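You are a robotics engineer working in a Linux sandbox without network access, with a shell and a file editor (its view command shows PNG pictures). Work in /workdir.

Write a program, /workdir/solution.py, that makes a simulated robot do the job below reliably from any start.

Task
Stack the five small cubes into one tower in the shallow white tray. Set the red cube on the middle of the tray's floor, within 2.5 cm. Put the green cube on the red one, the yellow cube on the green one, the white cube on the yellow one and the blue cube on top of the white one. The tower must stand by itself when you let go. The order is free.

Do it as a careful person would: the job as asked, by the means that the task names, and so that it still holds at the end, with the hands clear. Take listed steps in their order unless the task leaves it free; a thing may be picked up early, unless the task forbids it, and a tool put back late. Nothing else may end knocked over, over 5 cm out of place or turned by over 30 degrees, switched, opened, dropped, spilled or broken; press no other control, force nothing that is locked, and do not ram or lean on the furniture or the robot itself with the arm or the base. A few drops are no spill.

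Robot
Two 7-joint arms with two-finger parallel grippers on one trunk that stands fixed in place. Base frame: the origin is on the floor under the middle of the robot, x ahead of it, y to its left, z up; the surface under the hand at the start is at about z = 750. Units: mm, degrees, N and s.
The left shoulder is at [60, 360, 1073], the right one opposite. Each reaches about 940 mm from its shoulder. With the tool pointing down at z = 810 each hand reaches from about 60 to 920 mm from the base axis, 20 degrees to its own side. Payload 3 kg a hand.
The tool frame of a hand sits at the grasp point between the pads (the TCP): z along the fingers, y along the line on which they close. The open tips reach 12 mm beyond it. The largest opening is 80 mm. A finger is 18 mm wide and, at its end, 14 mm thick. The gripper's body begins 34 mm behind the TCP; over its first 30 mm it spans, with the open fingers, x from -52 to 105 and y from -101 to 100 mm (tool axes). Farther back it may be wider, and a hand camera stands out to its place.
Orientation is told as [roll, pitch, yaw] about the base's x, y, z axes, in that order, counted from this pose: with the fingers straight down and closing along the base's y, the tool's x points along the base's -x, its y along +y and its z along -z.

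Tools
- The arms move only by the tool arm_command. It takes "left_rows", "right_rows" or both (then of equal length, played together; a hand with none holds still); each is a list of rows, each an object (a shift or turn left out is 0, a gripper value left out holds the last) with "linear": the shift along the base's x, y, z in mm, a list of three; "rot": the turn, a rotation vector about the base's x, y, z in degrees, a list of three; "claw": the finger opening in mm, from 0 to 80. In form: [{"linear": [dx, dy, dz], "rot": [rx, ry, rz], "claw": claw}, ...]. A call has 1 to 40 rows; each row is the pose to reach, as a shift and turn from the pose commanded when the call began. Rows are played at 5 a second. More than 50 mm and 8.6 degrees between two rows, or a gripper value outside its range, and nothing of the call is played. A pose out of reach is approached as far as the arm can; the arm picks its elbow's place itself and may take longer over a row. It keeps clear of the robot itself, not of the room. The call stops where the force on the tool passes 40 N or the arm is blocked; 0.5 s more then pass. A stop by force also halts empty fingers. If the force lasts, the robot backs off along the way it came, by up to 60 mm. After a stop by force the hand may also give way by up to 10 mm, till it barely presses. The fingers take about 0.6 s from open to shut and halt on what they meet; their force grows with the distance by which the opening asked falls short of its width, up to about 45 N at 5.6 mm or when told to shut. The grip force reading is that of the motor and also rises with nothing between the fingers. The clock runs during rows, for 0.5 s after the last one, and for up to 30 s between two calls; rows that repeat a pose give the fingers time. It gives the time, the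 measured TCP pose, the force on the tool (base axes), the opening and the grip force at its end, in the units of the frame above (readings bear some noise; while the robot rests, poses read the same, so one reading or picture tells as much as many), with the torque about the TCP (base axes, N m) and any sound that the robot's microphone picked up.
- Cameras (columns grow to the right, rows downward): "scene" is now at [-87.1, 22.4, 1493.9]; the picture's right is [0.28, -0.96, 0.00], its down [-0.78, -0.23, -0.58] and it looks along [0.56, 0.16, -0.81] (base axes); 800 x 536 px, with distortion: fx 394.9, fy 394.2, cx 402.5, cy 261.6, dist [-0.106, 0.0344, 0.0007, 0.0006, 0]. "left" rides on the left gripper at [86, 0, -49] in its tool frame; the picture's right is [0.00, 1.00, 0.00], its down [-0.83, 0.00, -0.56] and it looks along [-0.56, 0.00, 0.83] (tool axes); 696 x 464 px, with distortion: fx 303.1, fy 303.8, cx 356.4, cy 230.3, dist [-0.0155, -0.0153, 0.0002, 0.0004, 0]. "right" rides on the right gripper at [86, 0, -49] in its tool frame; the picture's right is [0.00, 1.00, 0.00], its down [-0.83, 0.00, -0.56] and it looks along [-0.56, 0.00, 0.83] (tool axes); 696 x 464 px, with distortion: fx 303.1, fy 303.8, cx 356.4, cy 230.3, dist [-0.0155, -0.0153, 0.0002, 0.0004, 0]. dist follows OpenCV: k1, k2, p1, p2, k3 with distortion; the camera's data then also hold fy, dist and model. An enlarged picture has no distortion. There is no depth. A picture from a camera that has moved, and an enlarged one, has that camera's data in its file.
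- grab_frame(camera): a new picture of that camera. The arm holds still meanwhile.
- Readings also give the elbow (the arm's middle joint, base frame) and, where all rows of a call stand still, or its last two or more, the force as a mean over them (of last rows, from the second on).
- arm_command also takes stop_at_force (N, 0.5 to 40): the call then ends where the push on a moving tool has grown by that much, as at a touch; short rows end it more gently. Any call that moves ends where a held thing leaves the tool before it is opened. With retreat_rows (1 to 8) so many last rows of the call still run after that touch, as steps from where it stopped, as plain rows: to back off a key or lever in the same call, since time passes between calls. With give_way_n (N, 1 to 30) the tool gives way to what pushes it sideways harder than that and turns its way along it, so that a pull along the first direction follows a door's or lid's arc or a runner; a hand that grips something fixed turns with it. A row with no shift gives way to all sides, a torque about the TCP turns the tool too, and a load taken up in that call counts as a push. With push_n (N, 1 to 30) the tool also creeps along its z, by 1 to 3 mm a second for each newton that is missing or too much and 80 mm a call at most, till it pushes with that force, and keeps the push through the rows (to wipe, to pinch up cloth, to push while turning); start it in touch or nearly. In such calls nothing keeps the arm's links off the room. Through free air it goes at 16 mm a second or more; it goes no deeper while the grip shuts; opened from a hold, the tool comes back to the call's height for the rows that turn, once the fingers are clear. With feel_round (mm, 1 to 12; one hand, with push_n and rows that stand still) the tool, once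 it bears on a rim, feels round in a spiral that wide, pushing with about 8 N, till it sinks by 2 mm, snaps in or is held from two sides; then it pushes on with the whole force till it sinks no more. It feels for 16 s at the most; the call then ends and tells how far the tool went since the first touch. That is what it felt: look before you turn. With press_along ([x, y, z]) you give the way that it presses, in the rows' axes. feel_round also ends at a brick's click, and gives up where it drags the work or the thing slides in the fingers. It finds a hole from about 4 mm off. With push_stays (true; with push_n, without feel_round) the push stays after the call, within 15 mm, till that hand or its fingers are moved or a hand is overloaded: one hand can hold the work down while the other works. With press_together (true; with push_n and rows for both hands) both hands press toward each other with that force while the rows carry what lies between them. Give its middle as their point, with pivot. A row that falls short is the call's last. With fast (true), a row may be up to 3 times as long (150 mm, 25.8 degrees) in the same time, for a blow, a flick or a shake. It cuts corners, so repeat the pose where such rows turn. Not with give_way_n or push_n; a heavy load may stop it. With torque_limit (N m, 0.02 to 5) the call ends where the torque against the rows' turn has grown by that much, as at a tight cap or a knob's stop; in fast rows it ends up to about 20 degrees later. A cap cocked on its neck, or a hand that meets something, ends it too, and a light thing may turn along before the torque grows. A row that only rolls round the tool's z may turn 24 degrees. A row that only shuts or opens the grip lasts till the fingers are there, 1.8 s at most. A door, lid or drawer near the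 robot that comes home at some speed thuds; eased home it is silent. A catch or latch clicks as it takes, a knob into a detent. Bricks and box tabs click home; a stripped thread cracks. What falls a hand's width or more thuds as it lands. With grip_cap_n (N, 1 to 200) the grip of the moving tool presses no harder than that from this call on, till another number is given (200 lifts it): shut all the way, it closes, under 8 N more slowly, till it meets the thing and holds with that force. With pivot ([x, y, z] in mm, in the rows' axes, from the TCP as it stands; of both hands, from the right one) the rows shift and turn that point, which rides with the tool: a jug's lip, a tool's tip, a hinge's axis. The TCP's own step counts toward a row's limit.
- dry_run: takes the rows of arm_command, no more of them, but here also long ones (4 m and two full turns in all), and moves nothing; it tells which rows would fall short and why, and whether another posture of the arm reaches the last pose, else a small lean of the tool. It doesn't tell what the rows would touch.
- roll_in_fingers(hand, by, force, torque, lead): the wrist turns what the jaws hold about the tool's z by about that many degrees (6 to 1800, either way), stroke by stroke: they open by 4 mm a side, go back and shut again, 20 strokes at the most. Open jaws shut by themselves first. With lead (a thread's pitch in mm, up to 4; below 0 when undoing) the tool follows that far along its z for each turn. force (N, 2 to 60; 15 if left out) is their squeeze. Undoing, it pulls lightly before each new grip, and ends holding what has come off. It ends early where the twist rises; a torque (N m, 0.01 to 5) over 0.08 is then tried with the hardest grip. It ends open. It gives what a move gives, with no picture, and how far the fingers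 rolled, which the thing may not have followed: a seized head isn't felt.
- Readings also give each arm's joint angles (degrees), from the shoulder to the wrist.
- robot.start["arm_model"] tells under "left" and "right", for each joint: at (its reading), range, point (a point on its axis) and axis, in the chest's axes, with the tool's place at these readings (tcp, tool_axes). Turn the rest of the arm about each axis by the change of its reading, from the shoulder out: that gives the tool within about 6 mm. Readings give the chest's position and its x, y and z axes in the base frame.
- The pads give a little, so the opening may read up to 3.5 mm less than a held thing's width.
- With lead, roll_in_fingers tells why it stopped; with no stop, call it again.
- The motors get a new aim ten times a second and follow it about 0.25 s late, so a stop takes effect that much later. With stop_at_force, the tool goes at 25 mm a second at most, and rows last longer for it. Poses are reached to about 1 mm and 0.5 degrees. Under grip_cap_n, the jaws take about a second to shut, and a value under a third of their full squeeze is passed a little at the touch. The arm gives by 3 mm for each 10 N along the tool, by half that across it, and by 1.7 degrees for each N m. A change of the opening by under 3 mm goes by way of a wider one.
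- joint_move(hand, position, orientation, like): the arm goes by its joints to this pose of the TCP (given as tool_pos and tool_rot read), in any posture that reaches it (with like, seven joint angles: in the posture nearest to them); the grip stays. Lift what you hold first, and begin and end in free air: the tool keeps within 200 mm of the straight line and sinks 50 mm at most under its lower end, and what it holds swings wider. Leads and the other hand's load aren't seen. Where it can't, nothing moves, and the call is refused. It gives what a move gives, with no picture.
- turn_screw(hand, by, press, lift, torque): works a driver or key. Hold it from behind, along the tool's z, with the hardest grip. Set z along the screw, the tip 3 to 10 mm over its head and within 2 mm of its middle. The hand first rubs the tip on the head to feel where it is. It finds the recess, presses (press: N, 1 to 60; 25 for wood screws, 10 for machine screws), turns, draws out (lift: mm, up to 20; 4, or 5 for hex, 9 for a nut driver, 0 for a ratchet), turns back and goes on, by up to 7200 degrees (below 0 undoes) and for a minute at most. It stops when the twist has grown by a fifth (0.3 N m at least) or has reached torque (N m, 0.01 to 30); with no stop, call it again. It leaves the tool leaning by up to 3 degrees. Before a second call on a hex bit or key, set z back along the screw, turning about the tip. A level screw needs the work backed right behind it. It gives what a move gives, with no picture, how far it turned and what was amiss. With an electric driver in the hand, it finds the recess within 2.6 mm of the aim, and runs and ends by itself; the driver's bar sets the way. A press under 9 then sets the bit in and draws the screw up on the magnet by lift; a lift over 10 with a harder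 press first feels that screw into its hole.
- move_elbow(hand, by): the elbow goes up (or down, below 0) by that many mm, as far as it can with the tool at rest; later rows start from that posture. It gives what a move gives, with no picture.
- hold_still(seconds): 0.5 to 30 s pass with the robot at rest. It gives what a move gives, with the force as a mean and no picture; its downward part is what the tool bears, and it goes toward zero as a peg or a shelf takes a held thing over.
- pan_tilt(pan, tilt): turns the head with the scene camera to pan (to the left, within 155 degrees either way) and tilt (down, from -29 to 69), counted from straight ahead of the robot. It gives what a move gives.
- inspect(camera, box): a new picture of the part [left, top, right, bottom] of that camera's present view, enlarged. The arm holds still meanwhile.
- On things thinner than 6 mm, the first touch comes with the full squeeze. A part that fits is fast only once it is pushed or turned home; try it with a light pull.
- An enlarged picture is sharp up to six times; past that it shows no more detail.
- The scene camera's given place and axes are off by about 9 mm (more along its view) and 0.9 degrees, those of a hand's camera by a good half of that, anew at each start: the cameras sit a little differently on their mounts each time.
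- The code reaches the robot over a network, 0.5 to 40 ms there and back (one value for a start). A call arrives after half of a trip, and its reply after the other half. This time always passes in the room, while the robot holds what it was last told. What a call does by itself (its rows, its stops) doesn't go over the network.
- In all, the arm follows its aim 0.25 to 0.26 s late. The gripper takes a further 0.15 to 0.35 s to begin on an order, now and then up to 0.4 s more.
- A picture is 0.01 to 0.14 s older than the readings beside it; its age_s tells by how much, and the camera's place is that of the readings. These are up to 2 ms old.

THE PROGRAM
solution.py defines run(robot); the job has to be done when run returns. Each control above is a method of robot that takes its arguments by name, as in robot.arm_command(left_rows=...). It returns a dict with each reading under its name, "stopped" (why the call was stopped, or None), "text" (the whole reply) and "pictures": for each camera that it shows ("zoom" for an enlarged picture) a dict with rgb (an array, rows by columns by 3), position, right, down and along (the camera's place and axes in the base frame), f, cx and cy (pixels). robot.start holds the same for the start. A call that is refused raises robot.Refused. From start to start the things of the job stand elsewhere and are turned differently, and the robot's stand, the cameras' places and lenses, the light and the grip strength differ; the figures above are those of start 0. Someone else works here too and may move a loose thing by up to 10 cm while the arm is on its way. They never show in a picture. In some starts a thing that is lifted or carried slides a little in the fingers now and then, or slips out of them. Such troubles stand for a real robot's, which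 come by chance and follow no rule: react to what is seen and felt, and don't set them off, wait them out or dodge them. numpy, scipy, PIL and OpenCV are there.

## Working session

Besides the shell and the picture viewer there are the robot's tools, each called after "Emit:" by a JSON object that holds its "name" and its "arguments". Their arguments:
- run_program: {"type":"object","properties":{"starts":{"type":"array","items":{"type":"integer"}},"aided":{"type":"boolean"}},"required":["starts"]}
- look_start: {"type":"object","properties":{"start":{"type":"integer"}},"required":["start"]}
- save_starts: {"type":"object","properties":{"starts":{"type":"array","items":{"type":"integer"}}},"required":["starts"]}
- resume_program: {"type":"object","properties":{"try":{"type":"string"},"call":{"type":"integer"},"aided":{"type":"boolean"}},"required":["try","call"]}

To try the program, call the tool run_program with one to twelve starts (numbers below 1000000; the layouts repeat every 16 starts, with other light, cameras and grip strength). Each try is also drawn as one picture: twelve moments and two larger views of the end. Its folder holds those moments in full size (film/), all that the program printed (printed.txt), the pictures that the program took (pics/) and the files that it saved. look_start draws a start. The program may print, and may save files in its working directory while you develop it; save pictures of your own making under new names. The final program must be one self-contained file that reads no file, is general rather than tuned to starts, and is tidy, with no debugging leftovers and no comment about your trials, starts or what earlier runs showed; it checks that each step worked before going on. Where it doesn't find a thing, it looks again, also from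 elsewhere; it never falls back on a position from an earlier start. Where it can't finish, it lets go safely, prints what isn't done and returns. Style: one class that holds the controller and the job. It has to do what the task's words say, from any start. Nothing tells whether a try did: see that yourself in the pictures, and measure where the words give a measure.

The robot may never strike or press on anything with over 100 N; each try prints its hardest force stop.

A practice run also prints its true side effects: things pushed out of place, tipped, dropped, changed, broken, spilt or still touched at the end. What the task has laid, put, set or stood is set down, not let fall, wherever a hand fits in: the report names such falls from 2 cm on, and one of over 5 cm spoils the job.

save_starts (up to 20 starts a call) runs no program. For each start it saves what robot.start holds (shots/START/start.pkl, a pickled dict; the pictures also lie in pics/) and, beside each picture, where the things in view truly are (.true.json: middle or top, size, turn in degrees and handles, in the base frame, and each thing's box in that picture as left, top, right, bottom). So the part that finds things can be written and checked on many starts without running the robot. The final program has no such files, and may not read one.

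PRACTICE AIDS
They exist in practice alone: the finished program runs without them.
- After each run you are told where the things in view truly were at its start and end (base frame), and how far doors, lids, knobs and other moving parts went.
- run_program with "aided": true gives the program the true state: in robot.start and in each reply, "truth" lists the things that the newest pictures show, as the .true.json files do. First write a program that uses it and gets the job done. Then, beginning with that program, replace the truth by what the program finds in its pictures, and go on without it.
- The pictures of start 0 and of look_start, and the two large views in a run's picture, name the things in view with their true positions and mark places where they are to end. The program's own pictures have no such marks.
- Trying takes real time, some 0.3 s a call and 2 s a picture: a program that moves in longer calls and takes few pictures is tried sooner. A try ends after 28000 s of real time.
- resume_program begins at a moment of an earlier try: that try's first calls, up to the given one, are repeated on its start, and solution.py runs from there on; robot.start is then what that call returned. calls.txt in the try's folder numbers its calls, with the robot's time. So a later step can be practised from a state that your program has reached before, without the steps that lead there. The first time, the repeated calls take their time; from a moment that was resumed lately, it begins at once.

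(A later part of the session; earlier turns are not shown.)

```bash
cd /workdir; cat > solution.py <<'E'
import numpy as np, pickle
from scipy.spatial.transform import Rotation as Rot
DOWN=np.diag([-1.,1,-1])
NAMES=['red','green','yellow','white','blue']
def rz(a): return Rot.from_euler('z',a,degrees=True).as_matrix()
def ry(a): return Rot.from_euler('y',a,degrees=True).as_matrix()
def orient(yaw,tilt=0): return rz(yaw)@ry(-tilt)@DOWN
SH={'left':np.array([60,360,1073.]),'right':np.array([60,-360,1073.])}
def stretch(h,p,R):
    F=p-207*R[:,2]-SH[h]; a=F@R[:,2]; b=np.sqrt(F@F-a*a)
    return np.hypot(a,b-88)
class Job:
    def __init__(s,robot):
        s.robot=robot; s.r=robot.start; s.log=[]; s.yaw={'left':0,'right':0}; s.tilt={'left':0,'right':0}
        t=[t for t in robot.start['truth'] if t['name'] in('small cube','small blue cube')]
        s.cubes=dict(zip(NAMES,t)); s.upd(robot.start)
    def upd(s,r):
        s.r=r
        t=[t for t in r['truth'] if t['name'] in('small cube','small blue cube')]
        old=dict(s.cubes)
        if len(t)==5: s.cubes=dict(zip(NAMES,t))
        else: print('only',len(t))
        tr=[t for t in r['truth'] if t['name']=='cube tray' and 'centre' in t]
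        if tr:
            if hasattr(s,'tray') and s.tray!=tr[0]: print('   TRAY',tr[0])
            s.tray=tr[0]
        for n in NAMES:
            if old[n]!=s.cubes[n]: print('      ',n,s.cubes[n]['centre'],s.cubes[n]['yaw'],s.cubes[n]['tilt'])
    def pose(s,h): return np.array(s.r[h+'_tool_pos']),Rot.from_euler('xyz',s.r[h+'_tool_rot'],degrees=True).as_matrix()@DOWN
    def move(s,tag,h,p,yaw,tilt=0,claw=None,step=35,**kw):
        p0,R0=s.pose(h); p=np.array(p,float)
        y0,t0=s.yaw[h],s.tilt[h]
        n=int(np.ceil(max(np.linalg.norm(p-p0)/step,np.hypot(yaw-y0,tilt-t0)/7,1)))
        rows=[]
        for i in range(1,n+1):
            u=i/n
            R=orient(y0+u*(yaw-y0),t0+u*(tilt-t0))
            row={'linear':(u*(p-p0)).tolist(),'rot':Rot.from_matrix(R@R0.T).as_rotvec(degrees=True).tolist()}
            if claw is not None: row['claw']=claw
            rows.append(row)
        r=s.robot.arm_command(**{h+'_rows':rows},**kw)
        s.yaw[h],s.tilt[h]=yaw,tilt
        s.rep(tag,h,r,p)
    def rep(s,tag,h,r,p=None):
        print(tag,h,'t',r['t'],'want',None if p is None else np.round(p,1),r[h+'_tool_pos'],r[h+'_tool_rot'],'F',r[h+'_contact_force'],'open',r[h+'_opening'],r[h+'_grasp_force'],'stop',r['stopped'],[l for l in r['text'].split('\n') if not l.startswith(('t:','left_','right_','chest','head')) and 'joints allow' not in l])
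        s.upd(r)
    def claw(s,h,c):
        s.rep('claw',h,s.robot.arm_command(**{h+'_rows':[{'claw':c}]}))
    def look(s,cam,tag):
        r=s.robot.grab_frame(camera=cam); s.upd(r)
        s.log.append(dict(tag=tag,cam=cam,pic=r['pictures'][cam],cubes=dict(s.cubes),tray=s.tray,read={k:v for k,v in r.items() if k not in('pictures','truth','text')}))
    def run(s):
        park={'left':(400,380,1030),'right':(400,-380,1030)}
        for h in park: s.move('park',h,park[h],0)
        s.rep('pan','left',s.robot.pan_tilt(pan=0,tilt=45))
        s.look('scene','survey')
        for k,n in enumerate(NAMES):
            for attempt in range(3):
                c=np.array(s.cubes[n]['centre'])
                h='left' if c[1]>-30 and n!='green' else 'right'
                o='left' if h=='right' else 'right'
                if np.linalg.norm(s.pose(o)[0]-park[o])>20: s.move('park',o,park[o],0)
                if k<2 and attempt==0:
                    base=np.array([min(c[0],700),c[1],930])
                    for yaw,tilt,d in [(-40,0,(0,0,40)),(40,0,(0,0,40)),(0,-20,(0,0,0)),(0,10,(-30,0,-30))]:
                        s.move('cal',h,base+d,yaw,tilt); s.look(h,'cal')
                def plan():
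                    c=np.array(s.cubes[n]['centre']); cy=s.cubes[n]['yaw']
                    rad=np.degrees(np.arctan2(*(c-SH[h])[1::-1]))
                    yaw=rad+(cy-rad+45)%90-45
                    for tilt,off,side in [(0,0,0),(10,0,0),(20,0,0),(24,6,0),(24,8,10),(-35,8,0),(-45,8,0),(-45,9,12),(-45,10,15)]:
                        d=np.array([np.cos(np.radians(yaw)),np.sin(np.radians(yaw)),0]); e=np.array([-d[1],d[0],0]); e*=np.sign(e@(SH[h]-c))
                        y2=yaw if tilt>=0 else yaw+(180 if h=='right' else -180)
                        p=c+[0,0,3+abs(tilt)/10]-off*d+side*e; R=orient(y2,tilt)
                        if stretch(h,p,R)<710: break
                    print('plan',n,h,y2,tilt,off,side,stretch(h,p,R))
                    return p,y2,tilt,R
                p,yaw,tilt,R=plan()
                hov=p-R[:,2]*60+[0,0,30]
                s.move('over',h,[hov[0]-20,hov[1],max(s.pose(h)[0][2],900)],yaw,tilt,claw=80); s.look(h,'over '+n)
                p,yaw,tilt,R=plan()
                s.move('hover',h,p-R[:,2]*50+[0,0,10],yaw,tilt); s.look(h,'hover '+n)
                p,yaw,tilt,R=plan()
                s.move('down',h,p,yaw,tilt,step=15); s.look(h,'down '+n)
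                s.claw(h,0)
                if s.r[h+'_opening']<30: s.claw(h,80); s.move('up',h,p+[0,0,100],yaw,tilt); continue
                s.look(h,'gripped '+n)
                s.move('lift',h,p+[0,0,60],yaw,tilt,step=20)
                if s.r[h+'_opening']<30: s.claw(h,80); s.look(h,'lost'); continue
                def rel(): return rz(-s.yaw[h])@(s.pose(h)[0]-s.cubes[n]['centre'])
                T=np.array(s.tray['centre'] if k==0 else s.cubes[NAMES[k-1]]['centre']); T[2]=772+40*k
                y2=0 if tilt>=0 else (180 if h=='right' else -180)
                sg=1 if h=='left' else -1
                off=rel(); print('rel',off)
                s.move('carry',h,[T[0],T[1]+sg*160,p[2]+60],y2,tilt)
                if s.r[h+'_opening']<30: s.claw(h,80); s.look(h,'lost'); continue
                zz=max(T[2]+20,810)
                s.move('rise',h,[T[0],T[1]+sg*160,zz],y2,tilt); print('rel',rel()); s.look(h,'side '+n)
                if s.r[h+'_opening']<30: s.claw(h,80); s.look(h,'lost'); continue
                T=np.array(s.tray['centre'] if k==0 else s.cubes[NAMES[k-1]]['centre']); T[2]=772+40*k
                q=T+rz(y2)@rel()
                s.move('above',h,[q[0],q[1],zz],y2,tilt); print('rel',rel()); s.look(h,'above '+n)
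                if s.r[h+'_opening']<30: s.claw(h,80); s.look(h,'lost'); continue
                T=np.array(s.tray['centre'] if k==0 else s.cubes[NAMES[k-1]]['centre']); T[2]=772+40*k
                q=T+rz(y2)@rel()
                s.move('near',h,q+[0,0,5],y2,tilt,step=10)
                s.move('touch',h,q+[0,0,-6],y2,tilt,step=1,stop_at_force=3); print('rel',rel()); s.look(h,'touch '+n)
                s.claw(h,62)
                s.move('up',h,s.pose(h)[0]+[0,0,70],y2,tilt,step=20); s.look(h,'placed '+n)
                s.move('away',h,[T[0],T[1]+sg*200,max(900,s.pose(h)[0][2])],0,0,claw=80); s.look(h,'away '+n)
                break
        for h in park: s.move('park',h,park[h],0)
        s.look('scene','end')
def run(robot):
    j=Job(robot)
    try: j.run()
    finally: pickle.dump(j.log,open('log.pkl','wb'))
E
```

```text
(no output)
```

Emit:
{"name": "run_program", "arguments": {"starts": [10], "aided": true}}

```text
start 10: the program crashed; ended at 5 s after 4 calls; force stops 0; side effects: none; picture: runs/004_start10/film.png
truly, at the start (base frame, mm): small cube middle [609.0, 75.0, 770.0], turned 4.0 degrees; cube tray top [650.0, -100.0, 752.0], turned -94.0 degrees; small cube middle [902.0, -93.0, 770.0], turned -29.0 degrees; small cube middle [842.0, -172.0, 770.0], turned 0.0 degrees; small cube middle [705.0, 285.0, 770.0], turned 163.0 degrees; small blue cube middle [927.0, 204.0, 773.0], turned -1.0 degrees; cube tray middle [650.0, -100.0, 760.0], turned -90.0 degrees
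truly, at the end (base frame, mm): small cube middle [609.0, 75.0, 770.0], turned 4.0 degrees; cube tray top [650.0, -100.0, 752.0], turned -94.0 degrees; small cube middle [902.0, -93.0, 770.0], turned -29.0 degrees; small cube middle [842.0, -172.0, 770.0], turned 0.0 degrees; small cube middle [705.0, 285.0, 770.0], turned 163.0 degrees; small blue cube middle [927.0, 204.0, 773.0], turned -1.0 degrees
park left t 1.7 want [ 400.  380. 1030.] [399.9, 382.9, 1028.5] [-0.2, 0.0, -0.2] F [0.5, -0.2, 0.2] open 80.0 0.1 stop None []
park right t 3.8 want [ 400. -380. 1030.] [398.9, -380.7, 1027.7] [0.2, -0.1, 0.0] F [0.0, 0.1, 0.9] open 80.0 0.1 stop None []
pan left t 5.0 want None [400.4, 382.4, 1028.7] [0.0, 0.0, -0.1] F [0.7, 1.1, 1.0] open 80.0 0.1 stop None []
Traceback (most recent call last):
  File "solution.py", line 116, in run
    try: j.run()
         ~~~~~^^
  File "solution.py", line 62, in run
    if np.linalg.norm(s.pose(o)[0]-park[o])>20: s.move('park',o,park[o],0)
                      ~~~~~~^^^
  File "solution.py", line 29, in pose
    def pose(s,h): return np.array(s.r[h+'_tool_pos']),Rot.from_euler('xyz',s.r[h+'_tool_rot'],degrees=True).as_matrix()@DOWN
                                   ~~~^^^^^^^^^^^^^^^
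KeyError: 'right_tool_pos'
```

```bash
cd /workdir; sed -i 's/^        s.r=r$/        s.r={**s.r,**r}/; s/for k,v in r.items() if k not in(.pictures/for k,v in s.r.items() if k not in(\x27pictures/' solution.py; grep -n "s.r={\|s.r.items" solution.py | cut -c1-200
```

```text
18:        s.r={**s.r,**r}
51:        s.log.append(dict(tag=tag,cam=cam,pic=r['pictures'][cam],cubes=dict(s.cubes),tray=s.tray,read={k:v for k,v in s.r.items() if k not in('pictures','truth','text')}))
```

Emit:
{"name": "run_program", "arguments": {"starts": [10], "aided": true}}

```text
start 10: the program crashed; ended at 87 s after 86 calls; force stops 0; side effects: yellow cube is still touched; picture: runs/005_start10/film.png
truly, at the start (base frame, mm): small cube middle [609.0, 75.0, 770.0], turned 4.0 degrees; cube tray top [650.0, -100.0, 752.0], turned -94.0 degrees; small cube middle [902.0, -93.0, 770.0], turned -29.0 degrees; small cube middle [842.0, -172.0, 770.0], turned 0.0 degrees; small cube middle [705.0, 285.0, 770.0], turned 163.0 degrees; small blue cube middle [927.0, 204.0, 773.0], turned -1.0 degrees; cube tray middle [650.0, -100.0, 760.0], turned -90.0 degrees
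truly, at the end (base frame, mm): small cube middle [649.0, -101.0, 774.0], turned 0.0 degrees; cube tray top [650.0, -100.0, 752.0], turned -94.0 degrees; small cube middle [902.0, -93.0, 770.0], turned -29.0 degrees; small cube middle [889.0, -231.0, 842.0], turned 0.0 degrees; small cube middle [705.0, 285.0, 770.0], turned 163.0 degrees; small blue cube middle [927.0, 204.0, 773.0], turned -1.0 degrees; four-way jumper plug middle [945.0, -20.0, 751.0], turned -121.0 degrees; cube tray middle [650.0, -100.0, 760.0], turned -90.0 degrees; white jumper wire middle [1021.0, 29.0, 753.0]; black jumper wire middle [1023.0, 30.0, 753.0]; spare ribbon cable middle [1015.0, 38.0, 753.0]; penlight cell middle [1151.0, -400.0, 757.0], turned -85.0 degrees; jumper socket middle [1106.0, 27.0, 754.0], turned -34.0 degrees; penlight cell middle [1186.0, -400.0, 757.0], turned -92.0 degrees; jumper socket middle [1112.0, 35.0, 753.0], turned -20.0 degrees; four-way jumper socket middle [1107.0, 45.0, 753.0], turned -10.0 degrees
.1 stop None []
claw right t 81.7 want None [842.8, -175.3, 775.0] [-0.3, -10.3, -0.1] F [0.4, 0.4, -0.5] open 39.1 34.9 stop None []
       yellow [842.0, -175.0, 770.0] 0.0 0
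lift right t 82.8 want [ 842. -172.  834.] [843.5, -170.0, 833.7] [0.2, -9.7, -0.2] F [1.0, 0.5, -0.5] open 39.1 35.2 stop None []
       yellow [843.0, -170.0, 829.0] 0.0 1
rel [0.5 0.  4.7]
carry right t 84.1 want [ 902. -253.  834.] [889.8, -238.9, 832.8] [-0.2, -10.1, 0.0] F [-0.4, 0.1, -0.4] open 39.1 34.9 stop None ['right hand out of reach, approached as far as the arm can: row 3 (row 3: the arm is stretched; short by 19.0 mm and 0.0 degrees)']
       yellow [889.0, -239.0, 828.0] 0.0 0
rise right t 85.1 want [ 902. -253.  872.] [892.0, -242.4, 843.8] [0.0, -10.3, 0.3] F [0.0, 0.1, -0.2] open 39.1 35.2 stop None ['right hand out of reach, approached as far as the arm can: row 1 (row 1: the arm is stretched; short by 10.0 mm and 0.0 degrees)']
       yellow [891.0, -242.0, 839.0] 0.0 0
rel [ 1.  -0.4  4.8]
above right t 85.8 want [903.  -93.4 872. ] [891.6, -242.4, 844.9] [-0.1, -10.2, 0.3] F [0.2, -0.4, 0.2] open 39.1 34.7 stop None ['right hand out of reach, approached as far as the arm can: row 1 (row 1: the arm is stretched; short by 30.0 mm and 1.0 degrees)']
       yellow [891.0, -242.0, 840.0] 0.0 0
rel [ 0.6 -0.4  4.9]
near right t 87.2 want [902.6 -93.4 861.9] [890.3, -230.7, 847.0] [0.0, -10.1, 0.0] F [-0.1, 0.7, 0.9] open 39.1 35.0 stop None ['right hand out of reach, approached as far as the arm can: row 2 (row 2: the arm is stretched; short by 8.0 mm and 0.0 degrees)']
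       yellow [890.0, -231.0, 842.0] 0.0 0
Traceback (most recent call last):
  File "solution.py", line 116, in run
    try: j.run()
         ~~~~~^^
  File "solution.py", line 107, in run
    s.move('touch',h,q+[0,0,-6],y2,tilt,step=1,stop_at_force=3); print('rel',rel()); s.look(h,'touch '+n)
    ~~~~~~^^^^^^^^^^^^^^^^^^^^^^^^^^^^^^^^^^^^^^^^^^^^^^^^^^^^^
  File "solution.py", line 41, in move
    r=s.robot.arm_command(**{h+'_rows':rows},**kw)
Refused: the rows must be a list of 1 to 40 entries
```

```bash
cd /workdir; head -95 runs/005_start10/printed.txt | cut -c1-330 | sed 's/ stop None \[\]//'
```

```text
park left t 1.7 want [ 400.  380. 1030.] [399.9, 382.9, 1028.5] [-0.2, 0.0, -0.2] F [0.5, -0.2, 0.2] open 80.0 0.1
park right t 3.8 want [ 400. -380. 1030.] [398.9, -380.7, 1027.7] [0.2, -0.1, 0.0] F [0.0, 0.1, 0.9] open 80.0 0.1
pan left t 5.0 want None [400.4, 382.4, 1028.7] [0.0, 0.0, -0.1] F [0.7, 1.1, 1.0] open 80.0 0.1
cal left t 8.0 want [609.  75. 970.] [607.3, 72.2, 970.6] [-0.1, 0.1, -39.9] F [0.2, 0.1, 0.1] open 80.0 0.1
cal left t 10.9 want [609.  75. 970.] [610.4, 75.6, 971.0] [0.3, 0.0, 40.2] F [0.6, -0.4, -0.1] open 80.0 0.1
cal left t 12.8 want [609.  75. 930.] [608.3, 75.2, 929.4] [-0.1, 19.7, -0.2] F [0.1, 1.1, -0.4] open 80.0 0.2
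cal left t 14.3 want [579.  75. 900.] [579.5, 75.0, 900.2] [-0.2, -10.0, -0.1] F [-0.4, 0.9, -0.3] open 80.0 0.0
plan red left 4.0 0 0 0 538.6567410944476
over left t 15.3 want [589.   75.  900.2] [588.2, 74.8, 900.4] [0.3, 0.2, 4.1] F [0.3, -0.7, 1.0] open 80.0 0.0
plan red left 4.0 0 0 0 538.6567410944476
hover left t 16.4 want [609.  75. 833.] [609.7, 74.8, 832.5] [-0.2, 0.3, 4.1] F [0.1, 0.4, -0.1] open 80.0 0.1
plan red left 4.0 0 0 0 538.6567410944476
down left t 17.7 want [609.  75. 773.] [609.3, 74.5, 773.9] [-0.3, -0.3, 4.1] F [-0.1, 0.0, -0.7] open 80.0 0.0
claw left t 19.5 want None [609.2, 74.9, 773.8] [-0.3, -0.3, 4.0] F [0.8, -0.3, 0.4] open 39.3 35.0
lift left t 20.7 want [609.  75. 833.] [608.6, 75.9, 831.3] [0.3, 0.2, 4.1] F [0.3, -0.2, 0.1] open 39.3 34.5
       red [608.0, 76.0, 827.0] 4.0 1
rel [ 0.59156278 -0.14161029  4.3       ]
carry left t 21.6 want [650.  60. 833.] [649.9, 60.2, 834.2] [-0.1, -0.3, -0.1] F [-0.2, 0.1, 0.1] open 39.3 34.8
       red [650.0, 60.0, 830.0] 0.0 0
rise left t 22.3 want [650.  60. 810.] [650.6, 59.8, 810.3] [-0.2, 0.1, 0.0] F [-0.9, 0.1, 0.6] open 39.3 34.8
       red [650.0, 60.0, 806.0] 0.0 0
rel [ 0.6 -0.2  4.3]
above left t 23.8 want [ 650.6 -100.2  810. ] [651.4, -99.7, 809.7] [0.4, 0.2, 0.1] F [0.5, 0.6, 0.9] open 39.3 34.5
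       red [651.0, -100.0, 806.0] 0.0 1
rel [0.4 0.3 3.7]
near left t 24.9 want [650.4 -99.7 780.7] [649.9, -101.1, 781.7] [-0.3, -0.4, -0.4] F [0.5, 0.2, -0.3] open 39.3 34.8
       red [650.0, -101.0, 778.0] 0.0 0
touch left t 26.9 want [650.4 -99.7 769.7] [650.6, -100.7, 778.2] [0.2, 0.1, 0.1] F [0.1, 0.5, 1.1] open 39.3 34.2 stop stopped in row 7 (left hand): the force on the tool changed by as much as was asked; the commanded pose now lies on the row's line, as far along as the tool got ["stopped in row 7 (left hand): the force on the 
       red [650.0, -101.0, 774.0] 0.0 1
rel [0.6 0.3 4.2]
claw left t 28.0 want None [649.5, -100.9, 778.2] [0.2, 0.1, 0.1] F [-0.8, 0.1, -0.6] open 61.6 0.0
       red [649.0, -101.0, 774.0] 0.0 0
up left t 29.3 want [ 649.5 -100.9  848.2] [648.5, -100.2, 847.3] [0.2, 0.1, 0.1] F [-0.3, 0.1, -1.0] open 61.6 0.1
away left t 31.1 want [650. 100. 900.] [651.3, 98.8, 901.6] [-0.5, 0.0, 0.1] F [0.2, -0.5, 0.4] open 79.6 0.0
park left t 34.0 want [ 400.  380. 1030.] [398.2, 381.1, 1028.7] [0.0, -0.1, 0.1] F [-0.5, -1.2, -0.5] open 79.6 0.0
cal right t 36.9 want [700. -93. 970.] [698.9, -93.3, 970.3] [-0.4, -0.1, -40.2] F [-0.7, -0.3, -0.4] open 80.0 0.1
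cal right t 39.8 want [700. -93. 970.] [701.0, -92.8, 969.2] [0.5, 0.2, 40.3] F [-0.6, -0.1, -0.5] open 80.0 0.0
cal right t 41.9 want [700. -93. 930.] [699.9, -93.2, 929.9] [-0.2, 20.1, -0.1] F [0.6, 0.5, -0.5] open 80.0 0.2
cal right t 43.4 want [670. -93. 900.] [670.1, -92.9, 900.7] [0.2, -10.3, -0.3] F [0.2, -0.4, -0.5] open 80.0 0.1
plan green right 241.0 -45 10 15 709.7383184489353
over right t 51.4 want [ 843.5 -131.6  900.7] [841.9, -131.8, 900.2] [0.2, 44.8, -119.0] F [-0.1, -0.6, -0.1] open 80.0 0.0
plan green right 241.0 -45 10 15 709.7383184489353
hover right t 52.2 want [ 866.9 -125.4  822.9] [841.9, -131.1, 901.1] [0.2, 44.8, -119.0] F [0.1, 0.3, -0.2] open 80.0 0.1 stop None ['right hand out of reach, approached as far as the arm can: row 1 (row 1: joint 2, 7 at its end (1 is at the shoulder); short by 27.0 mm and 1.0 degrees)']
plan green right 241.0 -45 10 15 709.7383184489353
down right t 53.1 want [884.  -94.5 777.5] [843.8, -126.0, 888.9] [0.2, 44.9, -119.5] F [-0.5, -0.6, -0.7] open 80.0 0.0 stop None ['right hand out of reach, approached as far as the arm can: row 2 (row 2: joint 2, 7 at its end (1 is at the shoulder); short by 15.0 mm and 1.0 degrees)']
claw right t 54.6 want None [843.8, -126.0, 888.8] [0.2, 44.9, -119.5] F [0.1, 0.9, 0.1] open 0.1 27.5
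claw right t 56.1 want None [843.8, -125.9, 888.8] [0.2, 44.9, -119.5] F [-0.1, 0.3, 0.0] open 79.9 0.1
up right t 56.8 want [884.  -94.5 877.5] [849.2, -121.0, 886.8] [0.1, 44.8, -120.0] F [0.8, -0.3, 0.1] open 79.9 0.1 stop None ['right hand out of reach, approached as far as the arm can: row 1 (row 1: joint 2, 7 at its end (1 is at the shoulder); short by 19.0 mm and 1.0 degrees)']
plan green right 241.0 -45 10 15 709.7383184489353
over right t 58.3 want [ 843.5 -131.6  900. ] [842.9, -130.5, 900.9] [0.2, 44.9, -119.2] F [0.5, -0.8, -0.8] open 79.9 0.0
plan green right 241.0 -45 10 15 709.7383184489353
hover right t 59.7 want [ 866.9 -125.4  822.9] [842.2, -130.5, 899.6] [0.3, 44.9, -119.2] F [0.6, -0.2, -0.4] open 79.9 0.0 stop None ['right hand out of reach, approached as far as the arm can: row 1 (row 1: joint 2, 7 at its end (1 is at the shoulder); short by 27.0 mm and 1.0 degrees)']
plan green right 241.0 -45 10 15 709.7383184489353
down right t 60.5 want [884.  -94.5 777.5] [843.8, -128.2, 892.4] [0.2, 44.9, -119.2] F [-0.4, -0.3, 0.3] open 79.9 0.0 stop None ['right hand out of reach, approached as far as the arm can: row 1 (row 1: joint 2, 7 at its end (1 is at the shoulder); short by 7.0 mm and 1.0 degrees)']
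claw right t 61.8 want None [843.8, -128.3, 892.7] [0.2, 44.9, -119.3] F [0.5, -0.8, -0.5] open 0.0 27.1
claw right t 63.1 want None [843.8, -128.3, 892.7] [0.2, 44.9, -119.3] F [-0.2, 0.4, 0.0] open 79.9 0.0
up right t 63.8 want [884.  -94.5 877.5] [848.8, -121.9, 891.1] [0.2, 44.9, -119.8] F [-0.3, 0.9, 0.7] open 79.9 0.1 stop None ['right hand out of reach, approached as far as the arm can: row 1 (row 1: joint 2, 7 at its end (1 is at the shoulder); short by 19.0 mm and 1.0 degrees)']
plan green right 241.0 -45 10 15 709.7383184489353
over right t 64.5 want [ 843.5 -131.6  900. ] [842.3, -131.4, 899.3] [0.2, 44.8, -119.4] F [-0.3, 0.9, 0.7] open 79.9 0.1
plan green right 241.0 -45 10 15 709.7383184489353
hover right t 65.2 want [ 866.9 -125.4  822.9] [843.1, -131.3, 898.8] [0.2, 44.9, -119.4] F [-0.9, -0.7, 0.3] open 79.9 0.1 stop None ['right hand out of reach, approached as far as the arm can: row 1 (row 1: joint 2, 7 at its end (1 is at the shoulder); short by 27.0 mm and 1.0 degrees)']
plan green right 241.0 -45 10 15 709.7383184489353
down right t 66.0 want [884.  -94.5 777.5] [843.4, -128.6, 893.3] [0.2, 44.9, -119.4] F [0.6, -0.4, -0.7] open 79.9 0.1 stop None ['right hand out of reach, approached as far as the arm can: row 1 (row 1: joint 2, 7 at its end (1 is at the shoulder); short by 8.0 mm and 1.0 degrees)']
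claw right t 67.7 want None [843.3, -128.9, 892.9] [-0.3, 44.7, -119.7] F [-0.7, -0.1, 0.0] open 0.0 27.1
claw right t 69.0 want None [843.3, -128.9, 892.9] [-0.3, 44.7, -119.7] F [-0.4, -0.4, -0.8] open 80.1 0.0
up right t 69.7 want [884.  -94.5 877.5] [848.9, -122.4, 891.2] [-0.3, 44.7, -120.2] F [0.5, -0.1, -0.1] open 80.1 0.0 stop None ['right hand out of reach, approached as far as the arm can: row 1 (row 1: joint 2, 7 at its end (1 is at the shoulder); short by 20.0 mm and 1.0 degrees)']
plan yellow right 0.0 10 0 0 691.4307126933938
over right t 77.4 want [ 811.6 -172.   900. ] [813.1, -173.3, 900.6] [0.2, -10.3, 0.1] F [0.2, -1.0, -0.9] open 80.1 0.1
plan yellow right 0.0 10 0 0 691.4307126933938
hover right t 78.5 want [ 833.3 -172.   833.2] [832.0, -169.5, 833.4] [0.2, -9.7, 0.4] F [0.3, 0.1, 1.1] open 80.1 0.1
plan yellow right 0.0 10 0 0 691.4307126933938
down right t 80.0 want [ 842. -172.  774.] [842.5, -174.7, 774.1] [-0.3, -10.2, 0.0] F [-0.9, 0.0, -1.3] open 80.1 0.1
claw right t 81.7 want None [842.8, -175.3, 775.0] [-0.3, -10.3, -0.1] F [0.4, 0.4, -0.5] open 39.1 34.9
       yellow [842.0, -175.0, 770.0] 0.0 0
lift right t 82.8 want [ 842. -172.  834.] [843.5, -170.0, 833.7] [0.2, -9.7, -0.2] F [1.0, 0.5, -0.5] open 39.1 35.2
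       yellow [843.0, -170.0, 829.0] 0.0 1
rel [0.5 0.  4.7]
carry right t 84.1 want [ 902. -253.  834.] [889.8, -238.9, 832.8] [-0.2, -10.1, 0.0] F [-0.4, 0.1, -0.4] open 39.1 34.9 stop None ['right hand out of reach, approached as far as the arm can: row 3 (row 3: the arm is stretched; short by 19.0 mm and 0.0 degrees)']
       yellow [889.0, -239.0, 828.0] 0.0 0
rise right t 85.1 want [ 902. -253.  872.] [892.0, -242.4, 843.8] [0.0, -10.3, 0.3] F [0.0, 0.1, -0.2] open 39.1 35.2 stop None ['right hand out of reach, approached as far as the arm can: row 1 (row 1: the arm is stretched; short by 10.0 mm and 0.0 degrees)']
       yellow [891.0, -242.0, 839.0] 0.0 0
rel [ 1.  -0.4  4.8]
above right t 85.8 want [903.  -93.4 872. ] [891.6, -242.4, 844.9] [-0.1, -10.2, 0.3] F [0.2, -0.4, 0.2] open 39.1 34.7 stop None ['right hand out of reach, approached as far as the arm can: row 1 (row 1: the arm is stretched; short by 30.0 mm and 1.0 degrees)']
       yellow [891.0, -242.0, 840.0] 0.0 0
rel [ 0.6 -0.4  4.9]
near right t 87.2 want [902.6 -93.4 861.9] [890.3, -230.7, 847.0] [0.0, -10.1, 0.0] F [-0.1, 0.7, 0.9] open 39.1 35.0 stop None ['right hand out of reach, approached as far as the arm can: row 2 (row 2: the arm is stretched; short by 8.0 mm and 0.0 degrees)']
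       yellow [890.0, -231.0, 842.0] 0.0 0
Traceback (most recent call last):
  File "solution.py", line 116, in run
    try: j.run()
         ~~~~~^^
```

```bash
cd /workdir; python3 - <<'E'
s=open('solution.py').read()
a=s.index("                def plan():"); b=s.index("                p,yaw,tilt,R=plan()\n                hov")
s=s[:a]+'''                def plan():
                    c=np.array(s.cubes[n]['centre']); cy=s.cubes[n]['yaw']
                    rad=np.degrees(np.arctan2(*(c-SH[h])[1::-1])); sg=1 if h=='right' else -1
                    cands=[]
                    for q in range(-8,9):
                        yaw=cy+90*q; dl=sg*(yaw-rad)
                        if not -100<dl<200: continue
                        for tilt in ([0,10,20,26] if dl<100 else [-30,-40,-48]):
                            for off,side in [(0,0),(6,0),(8,8),(10,15)]:
                                d=np.array([np.cos(np.radians(yaw)),np.sin(np.radians(yaw)),0]); e=np.array([-d[1],d[0],0]); e*=np.sign(e@(SH[h]-c)); d*=np.sign(d@(SH[h]-c))
                                p=c+[0,0,3+abs(tilt)/10]+off*d+side*e; R=orient(yaw,tilt)
                                cost=abs(dl)/10+abs(tilt)+off*2+side*2+max(0,stretch(h,p,R)-708)*20
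                                cands.append((cost,p,yaw,tilt,R,off,side))
                    cost,p,yaw,tilt,R,off,side=min(cands,key=lambda c:c[0])
                    print('plan',n,h,yaw,tilt,off,side,stretch(h,p,R))
                    return p,yaw,tilt,R
'''+s[b:]
s=s.replace("T[2]=772+40*k","T[2]=774+40*k").replace("                break\n        for h in park","                break\n            else: break\n        for h in park")
s=s.replace("y2=0 if tilt>=0 else (180 if h=='right' else -180)","y2=0 if tilt>=0 else (180 if h=='right' else -180)")
open('solution.py','w').write(s)
E
```

```text
(no output)
```

Emit:
{"name": "run_program", "arguments": {"starts": [10,0,3,6], "aided": true}}

```text
start 10: the program ran to its end; ended at 143 s after 135 calls; force stops 0; side effects: none; picture: runs/006_start10/film.png
truly, at the start (base frame, mm): small cube middle [609.0, 75.0, 770.0], turned 4.0 degrees; cube tray top [650.0, -100.0, 752.0], turned -94.0 degrees; small cube middle [902.0, -93.0, 770.0], turned -29.0 degrees; small cube middle [842.0, -172.0, 770.0], turned 0.0 degrees; small cube middle [705.0, 285.0, 770.0], turned 163.0 degrees; small blue cube middle [927.0, 204.0, 773.0], turned -1.0 degrees; cube tray middle [650.0, -100.0, 760.0], turned -90.0 degrees
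truly, at the end (base frame, mm): small cube middle [650.0, -100.0, 774.0], turned 0.0 degrees; cube tray top [650.0, -100.0, 752.0], turned -94.0 degrees; small cube middle [650.0, -100.0, 814.0], turned 0.0 degrees; small cube middle [650.0, -99.0, 854.0], turned 0.0 degrees; small cube middle [650.0, -99.0, 894.0], turned 180.0 degrees; small blue cube middle [650.0, -99.0, 934.0], turned 0.0 degrees
truly, parts that move: parts scale tare button slides from 0 (shut) to 2 (open) mm: -0 at the start, -0 to -0 on the way, -0 at the end; coarse current knob turns from 0 (shut) to 270 (open) degrees: 27 at the start, 27 to 27 on the way, 27 at the end
, -0.1] open 79.8 0.0 stop None []
plan blue left -181.0 -40 0 0 707.43361853136
down left t 121.0 want [927. 204. 780.] [928.0, 202.5, 781.3] [-0.5, 39.9, 179.0] F [0.1, -0.4, 0.3] open 79.8 0.0 stop None []
claw left t 122.3 want None [928.6, 203.5, 780.7] [-0.5, 39.9, 178.9] F [0.8, 0.1, 0.3] open 39.5 35.4 stop None []
       blue [926.0, 204.0, 773.0] -1.0 3
lift left t 123.5 want [927. 204. 840.] [925.9, 202.7, 839.9] [0.2, 40.2, 179.0] F [0.1, 0.0, -0.2] open 39.5 35.0 stop None []
       blue [924.0, 203.0, 832.0] -1.0 4
rel [-1.90494634  0.26679474  7.9       ]
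carry left t 126.0 want [650.  61. 840.] [650.3, 64.3, 841.8] [0.1, 40.0, -179.9] F [0.1, -0.5, -0.8] open 39.5 34.4 stop None []
       blue [648.0, 64.0, 834.0] 0.0 3
rise left t 127.4 want [650.  61. 954.] [651.4, 59.1, 954.9] [0.1, 39.8, -180.0] F [-0.7, -0.2, -0.2] open 39.5 34.5 stop None []
       blue [649.0, 59.0, 947.0] 0.0 3
rel [-2.4 -0.1  7.9]
above left t 128.9 want [652.4 -98.9 954. ] [652.0, -99.8, 953.4] [-0.2, 40.2, 180.0] F [-0.5, 0.8, -0.8] open 39.5 34.7 stop None []
       blue [650.0, -100.0, 946.0] 0.0 4
rel [-2.  -0.2  7.4]
near left t 129.6 want [652.  -98.8 946.4] [651.9, -98.6, 946.6] [-0.1, 40.2, 180.0] F [1.3, 0.4, 0.2] open 39.5 35.0 stop None []
       blue [650.0, -98.0, 939.0] 0.0 4
touch left t 131.4 want [652.  -98.8 935.4] [651.1, -99.1, 942.5] [-0.1, 39.6, -180.0] F [0.0, 0.0, 1.3] open 39.5 34.8 stop stopped in row 6 (left hand): the force on the tool changed by as much as was asked; the commanded pose now lies on the row's line, as far along as the tool got ["stopped in row 6 (left hand): the force on the tool changed by as much as was asked; the commanded pose now lies on the row's line, as far along as the tool got"]
       blue [649.0, -99.0, 935.0] 0.0 3
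rel [-2.1  0.1  7.5]
claw left t 132.5 want None [651.0, -99.1, 942.4] [-0.1, 39.6, 180.0] F [-0.6, -0.2, 0.3] open 61.5 0.0 stop None []
       blue [650.0, -99.0, 934.0] 0.0 0
up left t 133.8 want [ 651.   -99.1 1012.4] [652.7, -98.9, 1012.7] [-0.1, 40.1, 180.0] F [0.8, -0.8, 0.9] open 61.5 0.2 stop None []
away left t 139.8 want [ 650.   101.  1012.7] [648.5, 101.1, 1012.1] [0.2, 0.0, 0.2] F [0.4, -0.7, -0.1] open 79.4 0.0 stop None []
park left t 142.5 want [ 400.  380. 1030.] [397.8, 380.2, 1029.3] [0.2, -0.1, -0.1] F [0.8, 0.7, -0.9] open 79.4 0.1 stop None []
park right t 143.2 want [ 400. -380. 1030.] [400.0, -379.7, 1029.5] [0.1, -0.1, 0.0] F [-0.6, -0.1, -0.4] open 79.5 0.1 stop None []

start 0: the program ran to its end; ended at 130 s after 135 calls; force stops 0; side effects: none; picture: runs/006_start0/film.png
truly, at the start (base frame, mm): small cube middle [510.0, 158.0, 770.0], turned 157.0 degrees; cube tray top [550.0, -50.0, 752.0], turned -94.0 degrees; small cube middle [672.0, -43.0, 770.0], turned 40.0 degrees; small cube middle [749.0, -222.0, 770.0], turned -33.0 degrees; small cube middle [587.0, 345.0, 770.0], turned -53.0 degrees; small blue cube middle [822.0, 226.0, 773.0], turned -53.0 degrees; cube tray middle [550.0, -50.0, 760.0], turned -90.0 degrees; mini screwdriver middle [760.0, 231.0, 756.0], turned -106.0 degrees; four-way jumper plug middle [845.0, 30.0, 751.0], turned -121.0 degrees; near silicone mat middle [768.0, 213.0, 752.0], turned -88.0 degrees; white ribbon connector middle [696.0, 434.0, 753.0], turned -85.0 degrees; white jumper ribbon middle [698.0, 509.0, 771.0]; purple jumper ribbon middle [726.0, 522.0, 774.0]; white jumper wire middle [921.0, 79.0, 753.0]; spare ribbon cable middle [915.0, 88.0, 753.0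]; black jumper wire middle [923.0, 80.0, 753.0]
truly, at the end (base frame, mm): small cube middle [550.0, -49.0, 774.0], turned 180.0 degrees; cube tray top [550.0, -50.0, 752.0], turned -94.0 degrees; small cube middle [549.0, -51.0, 814.0], turned 0.0 degrees; small cube middle [551.0, -50.0, 854.0], turned 0.0 degrees; small cube middle [552.0, -49.0, 894.0], turned -90.0 degrees; small blue cube middle [551.0, -50.0, 934.0], turned 1.0 degrees; white ribbon connector middle [696.0, 434.0, 753.0], turned -85.0 degrees; white jumper ribbon middle [698.0, 509.0, 771.0]; parts scale tare button middle [639.0, -620.0, 769.0], slid to -0.0 (shut 0.0, open 2.0); purple jumper ribbon middle [726.0, 522.0, 774.0]; navy ribbon plug middle [703.0, 561.0, 768.0], turned -89.0 degrees; violet ribbon plug middle [710.0, 556.0, 768.0], turned -89.0 degrees
truly, parts that move: parts scale tare button slides from 0 (shut) to 2 (open) mm: -0 at the start, -0 to -0 on the way, -0 at the end; coarse current knob turns from 0 (shut) to 270 (open) degrees: 27 at the start, 27 to 27 on the way, 27 at the end
6617436003
down left t 110.4 want [822. 226. 776.] [821.9, 226.6, 777.0] [-0.2, -0.3, -52.8] F [0.2, 0.3, -0.8] open 79.8 0.1 stop None []
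claw left t 112.2 want None [821.9, 226.4, 776.5] [-0.2, -0.2, -53.2] F [0.3, 0.3, -1.1] open 39.5 44.8 stop None []
lift left t 113.4 want [822. 226. 836.] [819.9, 226.1, 834.4] [0.1, -0.1, -52.8] F [1.0, 0.0, -0.6] open 39.5 44.9 stop None []
       blue [820.0, 226.0, 831.0] -52.0 2
rel [-0.14004505 -0.01968205  3.4       ]
carry left t 115.8 want [551. 111. 836.] [551.6, 107.6, 835.6] [0.0, -0.1, -0.2] F [-0.4, 0.8, -0.5] open 39.5 44.5 stop None []
       blue [552.0, 108.0, 832.0] 0.0 2
rise left t 117.9 want [551. 111. 954.] [552.7, 111.1, 954.5] [0.0, 0.0, 0.2] F [0.4, -0.4, -0.1] open 39.5 44.4 stop None []
       blue [553.0, 111.0, 951.0] 1.0 2
rel [-0.3  0.1  3.5]
above left t 119.4 want [550.7 -48.9 954. ] [551.1, -46.3, 953.4] [0.2, 0.0, -0.1] F [-0.2, 0.8, -0.5] open 39.5 44.7 stop None []
       blue [552.0, -46.0, 950.0] 0.0 2
rel [-0.9 -0.3  3.4]
near left t 120.4 want [550.1 -49.3 942.4] [549.0, -50.0, 943.5] [0.1, 0.0, -0.2] F [0.8, 0.4, -0.1] open 39.5 44.7 stop None []
       blue [550.0, -50.0, 940.0] 0.0 2
touch left t 122.8 want [550.1 -49.3 931.4] [549.9, -50.5, 937.8] [-0.5, 0.0, 0.4] F [-0.1, -0.4, 1.5] open 39.4 44.9 stop stopped in row 9 (left hand): the force on the tool changed by as much as was asked; the commanded pose now lies on the row's line, as far along as the tool got ["stopped in row 9 (left hand): the force on the tool changed by as much as was asked; the commanded pose now lies on the row's line, as far along as the tool got"]
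       white [551.0, -49.0, 894.0] -90.0 1
       blue [550.0, -50.0, 934.0] 1.0 1
rel [-0.1 -0.5  3.8]
claw left t 124.0 want None [549.9, -50.5, 937.7] [-0.5, 0.0, 0.4] F [-0.6, 0.5, -0.3] open 61.4 0.0 stop None []
       red [550.0, -49.0, 774.0] 180.0 0
       white [552.0, -49.0, 894.0] -90.0 0
       blue [551.0, -50.0, 934.0] 1.0 0
up left t 125.4 want [ 549.9  -50.5 1007.7] [549.1, -51.1, 1007.5] [0.1, 0.0, -0.1] F [0.1, -0.4, 0.6] open 61.4 0.2 stop None []
away left t 127.2 want [ 551.   151.  1007.5] [553.1, 152.7, 1006.7] [-0.1, 0.0, -0.2] F [-0.1, 0.2, -0.7] open 79.4 0.1 stop None []
park left t 129.3 want [ 400.  380. 1030.] [398.3, 378.3, 1030.0] [-0.1, 0.0, 0.3] F [0.1, 0.5, 0.3] open 79.4 0.1 stop None []
park right t 130.0 want [ 400. -380. 1030.] [399.6, -380.5, 1030.3] [-0.1, 0.2, -0.2] F [-0.2, 0.2, 0.7] open 79.9 0.0 stop None []

start 3: the program ran to its end; ended at 134 s after 135 calls; force stops 0; side effects: none; picture: runs/006_start3/film.png
truly, at the start (base frame, mm): small cube middle [539.0, 79.0, 770.0], turned -108.0 degrees; cube tray top [600.0, -150.0, 752.0], turned -94.0 degrees; small cube middle [780.0, -150.0, 770.0], turned -70.0 degrees; small cube middle [887.0, -284.0, 770.0], turned 127.0 degrees; small cube middle [638.0, 161.0, 770.0], turned -115.0 degrees; small blue cube middle [868.0, 92.0, 773.0], turned -110.0 degrees; cube tray middle [600.0, -150.0, 760.0], turned -90.0 degrees; mini screwdriver middle [810.0, 131.0, 756.0], turned -106.0 degrees; white ribbon connector middle [746.0, 334.0, 753.0], turned -85.0 degrees; near silicone mat middle [818.0, 113.0, 752.0], turned -88.0 degrees; white jumper ribbon middle [748.0, 409.0, 771.0]
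truly, at the end (base frame, mm): small cube middle [600.0, -151.0, 774.0], turned -90.0 degrees; cube tray top [600.0, -150.0, 752.0], turned -94.0 degrees; small cube middle [600.0, -150.0, 814.0], turned -90.0 degrees; small cube middle [599.0, -151.0, 854.0], turned 90.0 degrees; small cube middle [598.0, -152.0, 894.0], turned -90.0 degrees; small blue cube middle [598.0, -151.0, 934.0], turned -90.0 degrees; cube tray middle [600.0, -150.0, 760.0], turned -90.0 degrees; white jumper ribbon middle [748.0, 409.0, 771.0]; white ribbon connector middle [746.0, 334.0, 753.0], turned -85.0 degrees; navy ribbon plug middle [753.0, 461.0, 768.0], turned -89.0 degrees
truly, parts that move: parts scale tare button slides from 0 (shut) to 2 (open) mm: -0 at the start, -0 to -0 on the way, -0 at the end; coarse current knob turns from 0 (shut) to 270 (open) degrees: 27 at the start, 27 to 27 on the way, 27 at the end
 None []
claw left t 116.5 want None [868.2, 92.4, 778.9] [0.0, -25.9, -20.4] F [0.1, 0.2, -0.7] open 39.9 22.4 stop None []
       blue [868.0, 93.0, 773.0] -110.0 2
lift left t 117.7 want [868.   92.  838.6] [868.2, 92.5, 837.8] [-0.1, -26.1, -19.8] F [-0.5, -0.9, -1.0] open 39.9 22.7 stop None []
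       blue [868.0, 93.0, 832.0] -109.0 2
rel [ 0.3589486  -0.40144228  5.8       ]
carry left t 120.2 want [598.    8.  838.6] [597.8, 8.3, 838.3] [-0.2, -26.3, 0.1] F [-0.6, -0.3, 0.4] open 39.9 23.2 stop None []
       blue [598.0, 8.0, 832.0] -89.0 2
rise left t 121.5 want [598.   8. 954.] [597.7, 8.3, 954.6] [0.5, -25.8, -0.2] F [-0.2, 0.4, 0.1] open 39.9 22.8 stop None []
       blue [598.0, 9.0, 949.0] -89.0 2
rel [-0.3 -0.7  5.6]
above left t 123.0 want [ 597.7 -152.7  954. ] [598.0, -153.7, 953.9] [-0.1, -25.8, 0.2] F [0.8, 0.4, 0.1] open 39.9 22.4 stop None []
       blue [598.0, -154.0, 948.0] -89.0 2
rel [0.  0.3 5.9]
near left t 123.8 want [ 598.  -151.7  944.9] [597.9, -151.7, 944.5] [-0.1, -26.3, 0.1] F [-0.8, -0.2, -0.6] open 39.9 22.2 stop None []
       blue [598.0, -152.0, 938.0] -89.0 2
touch left t 126.0 want [ 598.  -151.7  933.9] [597.5, -151.5, 940.6] [-0.2, -26.0, -0.2] F [-0.2, 0.3, 0.5] open 39.9 23.4 stop stopped in row 9 (left hand): the force on the tool changed by as much as was asked; the commanded pose now lies on the row's line, as far along as the tool got ["stopped in row 9 (left hand): the force on the tool changed by as much as was asked; the commanded pose now lies on the row's line, as far along as the tool got"]
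       white [598.0, -152.0, 894.0] -90.0 1
       blue [597.0, -151.0, 934.0] -90.0 2
rel [ 0.5 -0.5  6.6]
claw left t 127.2 want None [598.6, -151.4, 940.5] [-0.1, -26.0, -0.2] F [0.4, -0.7, 0.2] open 61.7 0.1 stop None []
       green [600.0, -150.0, 814.0] -90.0 0
       yellow [599.0, -151.0, 854.0] 90.0 0
       white [598.0, -152.0, 894.0] -90.0 0
       blue [598.0, -151.0, 934.0] -90.0 0
up left t 128.5 want [ 598.6 -151.4 1010.5] [597.7, -151.0, 1010.1] [0.0, -25.9, 0.2] F [0.0, -0.2, 1.2] open 61.7 0.0 stop None []
away left t 130.2 want [ 598.    48.  1010.1] [597.9, 48.7, 1010.9] [-0.2, 0.0, -0.3] F [-0.5, -0.7, 0.8] open 79.7 0.1 stop None []
park left t 133.2 want [ 400.  380. 1030.] [400.4, 379.4, 1028.4] [0.0, -0.1, 0.2] F [0.4, 0.6, 0.2] open 79.7 0.0 stop None []
park right t 133.9 want [ 400. -380. 1030.] [400.2, -380.1, 1030.2] [-0.3, 0.2, -0.1] F [0.4, -0.5, -0.7] open 79.6 0.1 stop None []

start 6: the program ran to its end; ended at 134 s after 135 calls; force stops 0; side effects: none; picture: runs/006_start6/film.png
truly, at the start (base frame, mm): small cube middle [561.0, -19.0, 770.0], turned 3.0 degrees; cube tray top [600.0, -150.0, 752.0], turned -94.0 degrees; small cube middle [832.0, -159.0, 770.0], turned -119.0 degrees; small cube middle [902.0, -294.0, 770.0], turned 111.0 degrees; small cube middle [649.0, 60.0, 770.0], turned -160.0 degrees; small blue cube middle [850.0, 111.0, 772.0], turned -113.0 degrees; white ribbon connector middle [746.0, 334.0, 753.0], turned -85.0 degrees; white jumper ribbon middle [748.0, 409.0, 771.0]; mini screwdriver middle [810.0, 131.0, 756.0], turned -106.0 degrees; purple jumper ribbon middle [776.0, 422.0, 774.0]; near silicone mat middle [818.0, 113.0, 752.0], turned -88.0 degrees;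 cube tray middle [600.0, -150.0, 760.0], turned -90.0 degrees; purple ribbon connector middle [816.0, 393.0, 753.0], turned -8.0 degrees; violet ribbon plug middle [760.0, 456.0, 768.0], turned -89.0 degrees; navy ribbon plug middle [753.0, 461.0, 768.0], turned -89.0 degrees; white ribbon plug middle [771.0, 459.0, 768.0], turned -89.0 degrees
truly, at the end (base frame, mm): small cube middle [601.0, -151.0, 774.0], turned 0.0 degrees; cube tray top [600.0, -150.0, 752.0], turned -94.0 degrees; small cube middle [602.0, -151.0, 814.0], turned -90.0 degrees; small cube middle [600.0, -151.0, 854.0], turned 90.0 degrees; small cube middle [601.0, -153.0, 894.0], turned -90.0 degrees; small blue cube middle [604.0, -150.0, 934.0], turned -90.0 degrees; cube tray middle [600.0, -150.0, 760.0], turned -90.0 degrees; white jumper ribbon middle [748.0, 409.0, 771.0]; white ribbon connector middle [746.0, 334.0, 753.0], turned -85.0 degrees; navy ribbon plug middle [753.0, 461.0, 768.0], turned -89.0 degrees; violet ribbon plug middle [760.0, 456.0, 768.0], turned -89.0 degrees
truly, parts that move: parts scale tare button slides from 0 (shut) to 2 (open) mm: -0 at the start, -0 to -0 on the way, -0 at the end; coarse current knob turns from 0 (shut) to 270 (open) degrees: 27 at the start, 27 to 27 on the way, 27 at the end; fine current knob turns from 0 (shut) to 270 (open) degrees: 185 at the start, 185 to 185 on the way, 185 at the end
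 stop None []
claw left t 115.8 want None [847.9, 109.9, 777.4] [0.2, -19.7, -23.1] F [-0.9, 0.1, 0.8] open 39.8 20.8 stop None []
       blue [850.0, 109.0, 772.0] -113.0 0
lift left t 117.0 want [850. 111. 837.] [847.4, 110.3, 833.4] [-0.1, -20.3, -23.0] F [-0.2, -0.3, -0.4] open 39.8 20.8 stop None []
       blue [849.0, 109.0, 828.0] -113.0 1
rel [-1.98075823  0.5714865   5.4       ]
carry left t 119.2 want [601.   7. 837.] [604.5, 6.3, 843.4] [-0.1, -20.0, -0.2] F [-0.7, -0.8, 0.0] open 39.8 20.5 stop None []
       blue [606.0, 6.0, 838.0] -90.0 0
rise left t 120.6 want [601.   7. 954.] [599.3, 6.3, 953.4] [0.0, -19.9, 0.2] F [-1.1, 0.1, -1.3] open 39.8 20.4 stop None []
       blue [601.0, 6.0, 948.0] -90.0 0
rel [-1.7  0.3  5.4]
above left t 122.1 want [ 599.3 -152.7  954. ] [597.3, -154.2, 953.1] [0.0, -20.0, 0.3] F [0.9, 0.3, -0.2] open 39.8 21.0 stop None []
       blue [599.0, -154.0, 947.0] -90.0 0
rel [-1.7 -0.2  6.1]
near left t 122.8 want [ 599.3 -153.2  945.1] [599.9, -153.4, 945.7] [-0.1, -20.0, -0.2] F [0.4, 0.1, -0.3] open 39.8 21.2 stop None []
       blue [602.0, -153.0, 940.0] -90.0 0
touch left t 125.0 want [ 599.3 -153.2  934.1] [602.4, -151.0, 939.5] [-0.1, -19.9, -0.2] F [0.3, -0.5, 2.0] open 39.8 20.6 stop stopped in row 8 (left hand): the force on the tool changed by as much as was asked; the commanded pose now lies on the row's line, as far along as the tool got ["stopped in row 8 (left hand): the force on the tool changed by as much as was asked; the commanded pose now lies on the row's line, as far along as the tool got"]
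       red [601.0, -151.0, 774.0] 0.0 0
       yellow [600.0, -151.0, 854.0] 90.0 0
       white [601.0, -152.0, 894.0] -90.0 0
       blue [604.0, -151.0, 934.0] -90.0 0
rel [-1.6  0.   5.5]
claw left t 126.1 want None [602.3, -149.8, 939.4] [-0.1, -19.9, -0.2] F [0.9, -0.3, -0.3] open 61.7 0.0 stop None []
       white [601.0, -153.0, 894.0] -90.0 0
       blue [604.0, -150.0, 934.0] -90.0 0
up left t 127.5 want [ 602.3 -149.8 1009.4] [603.0, -150.9, 1007.9] [0.4, -20.0, 0.1] F [0.0, 0.5, -0.7] open 61.7 0.1 stop None []
away left t 129.2 want [ 601.    47.  1007.9] [599.8, 47.6, 1009.5] [-0.4, -0.2, -0.3] F [0.3, 0.5, 0.7] open 79.7 0.1 stop None []
park left t 132.1 want [ 400.  380. 1030.] [401.6, 381.6, 1028.3] [0.1, 0.2, 0.2] F [0.2, -1.1, 0.4] open 79.7 0.0 stop None []
park right t 133.7 want [ 400. -380. 1030.] [399.6, -380.8, 1030.1] [0.0, 0.1, -0.2] F [0.0, -0.7, 0.0] open 79.7 0.1 stop None []
```

```bash
cd /workdir; for d in runs/006*; do echo $d; ls $d | tr '\n' ' '; grep -c plan $d/printed.txt; grep "TRAY\|only\|reach" $d/printed.txt | cut -c1-200; done
python3 - <<'E'
s=open('solution.py').read()
s=s.replace("DOWN=np.diag","_f=open('trace.txt','w')\ndef print(*a): _f.write(' '.join(map(str,a))+'\\n'); _f.flush()\nDOWN=np.diag",1)
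# track the commanded pose
s=s.replace("p0,R0=s.pose(h); p=np.array(p,float)","p0,R0=s.cmd.get(h) or s.pose(h); p=np.array(p,float)")
s=s.replace("s.log=[];","s.log=[]; s.cmd={};")
s=s.replace("        s.rep(tag,h,r,p)\n","        s.rep(tag,h,r,p)\n        s.cmd[h]=(p,orient(yaw,tilt)) if not r['stopped'] and 'out of reach' not in r['text'] else None\n        if tag in('near','lift','down'): s.rep('  wait',h,s.robot.hold_still(seconds=0.5),p)\n")
open('solution.py','w').write(s)
E
```

```text
runs/006_start0
calls.txt film film.png log.pkl pics printed.txt solution.py 15
runs/006_start10
calls.txt film film.png log.pkl pics printed.txt solution.py 15
runs/006_start3
calls.txt film film.png log.pkl pics printed.txt solution.py 15
runs/006_start6
calls.txt film film.png log.pkl pics printed.txt solution.py 15
```

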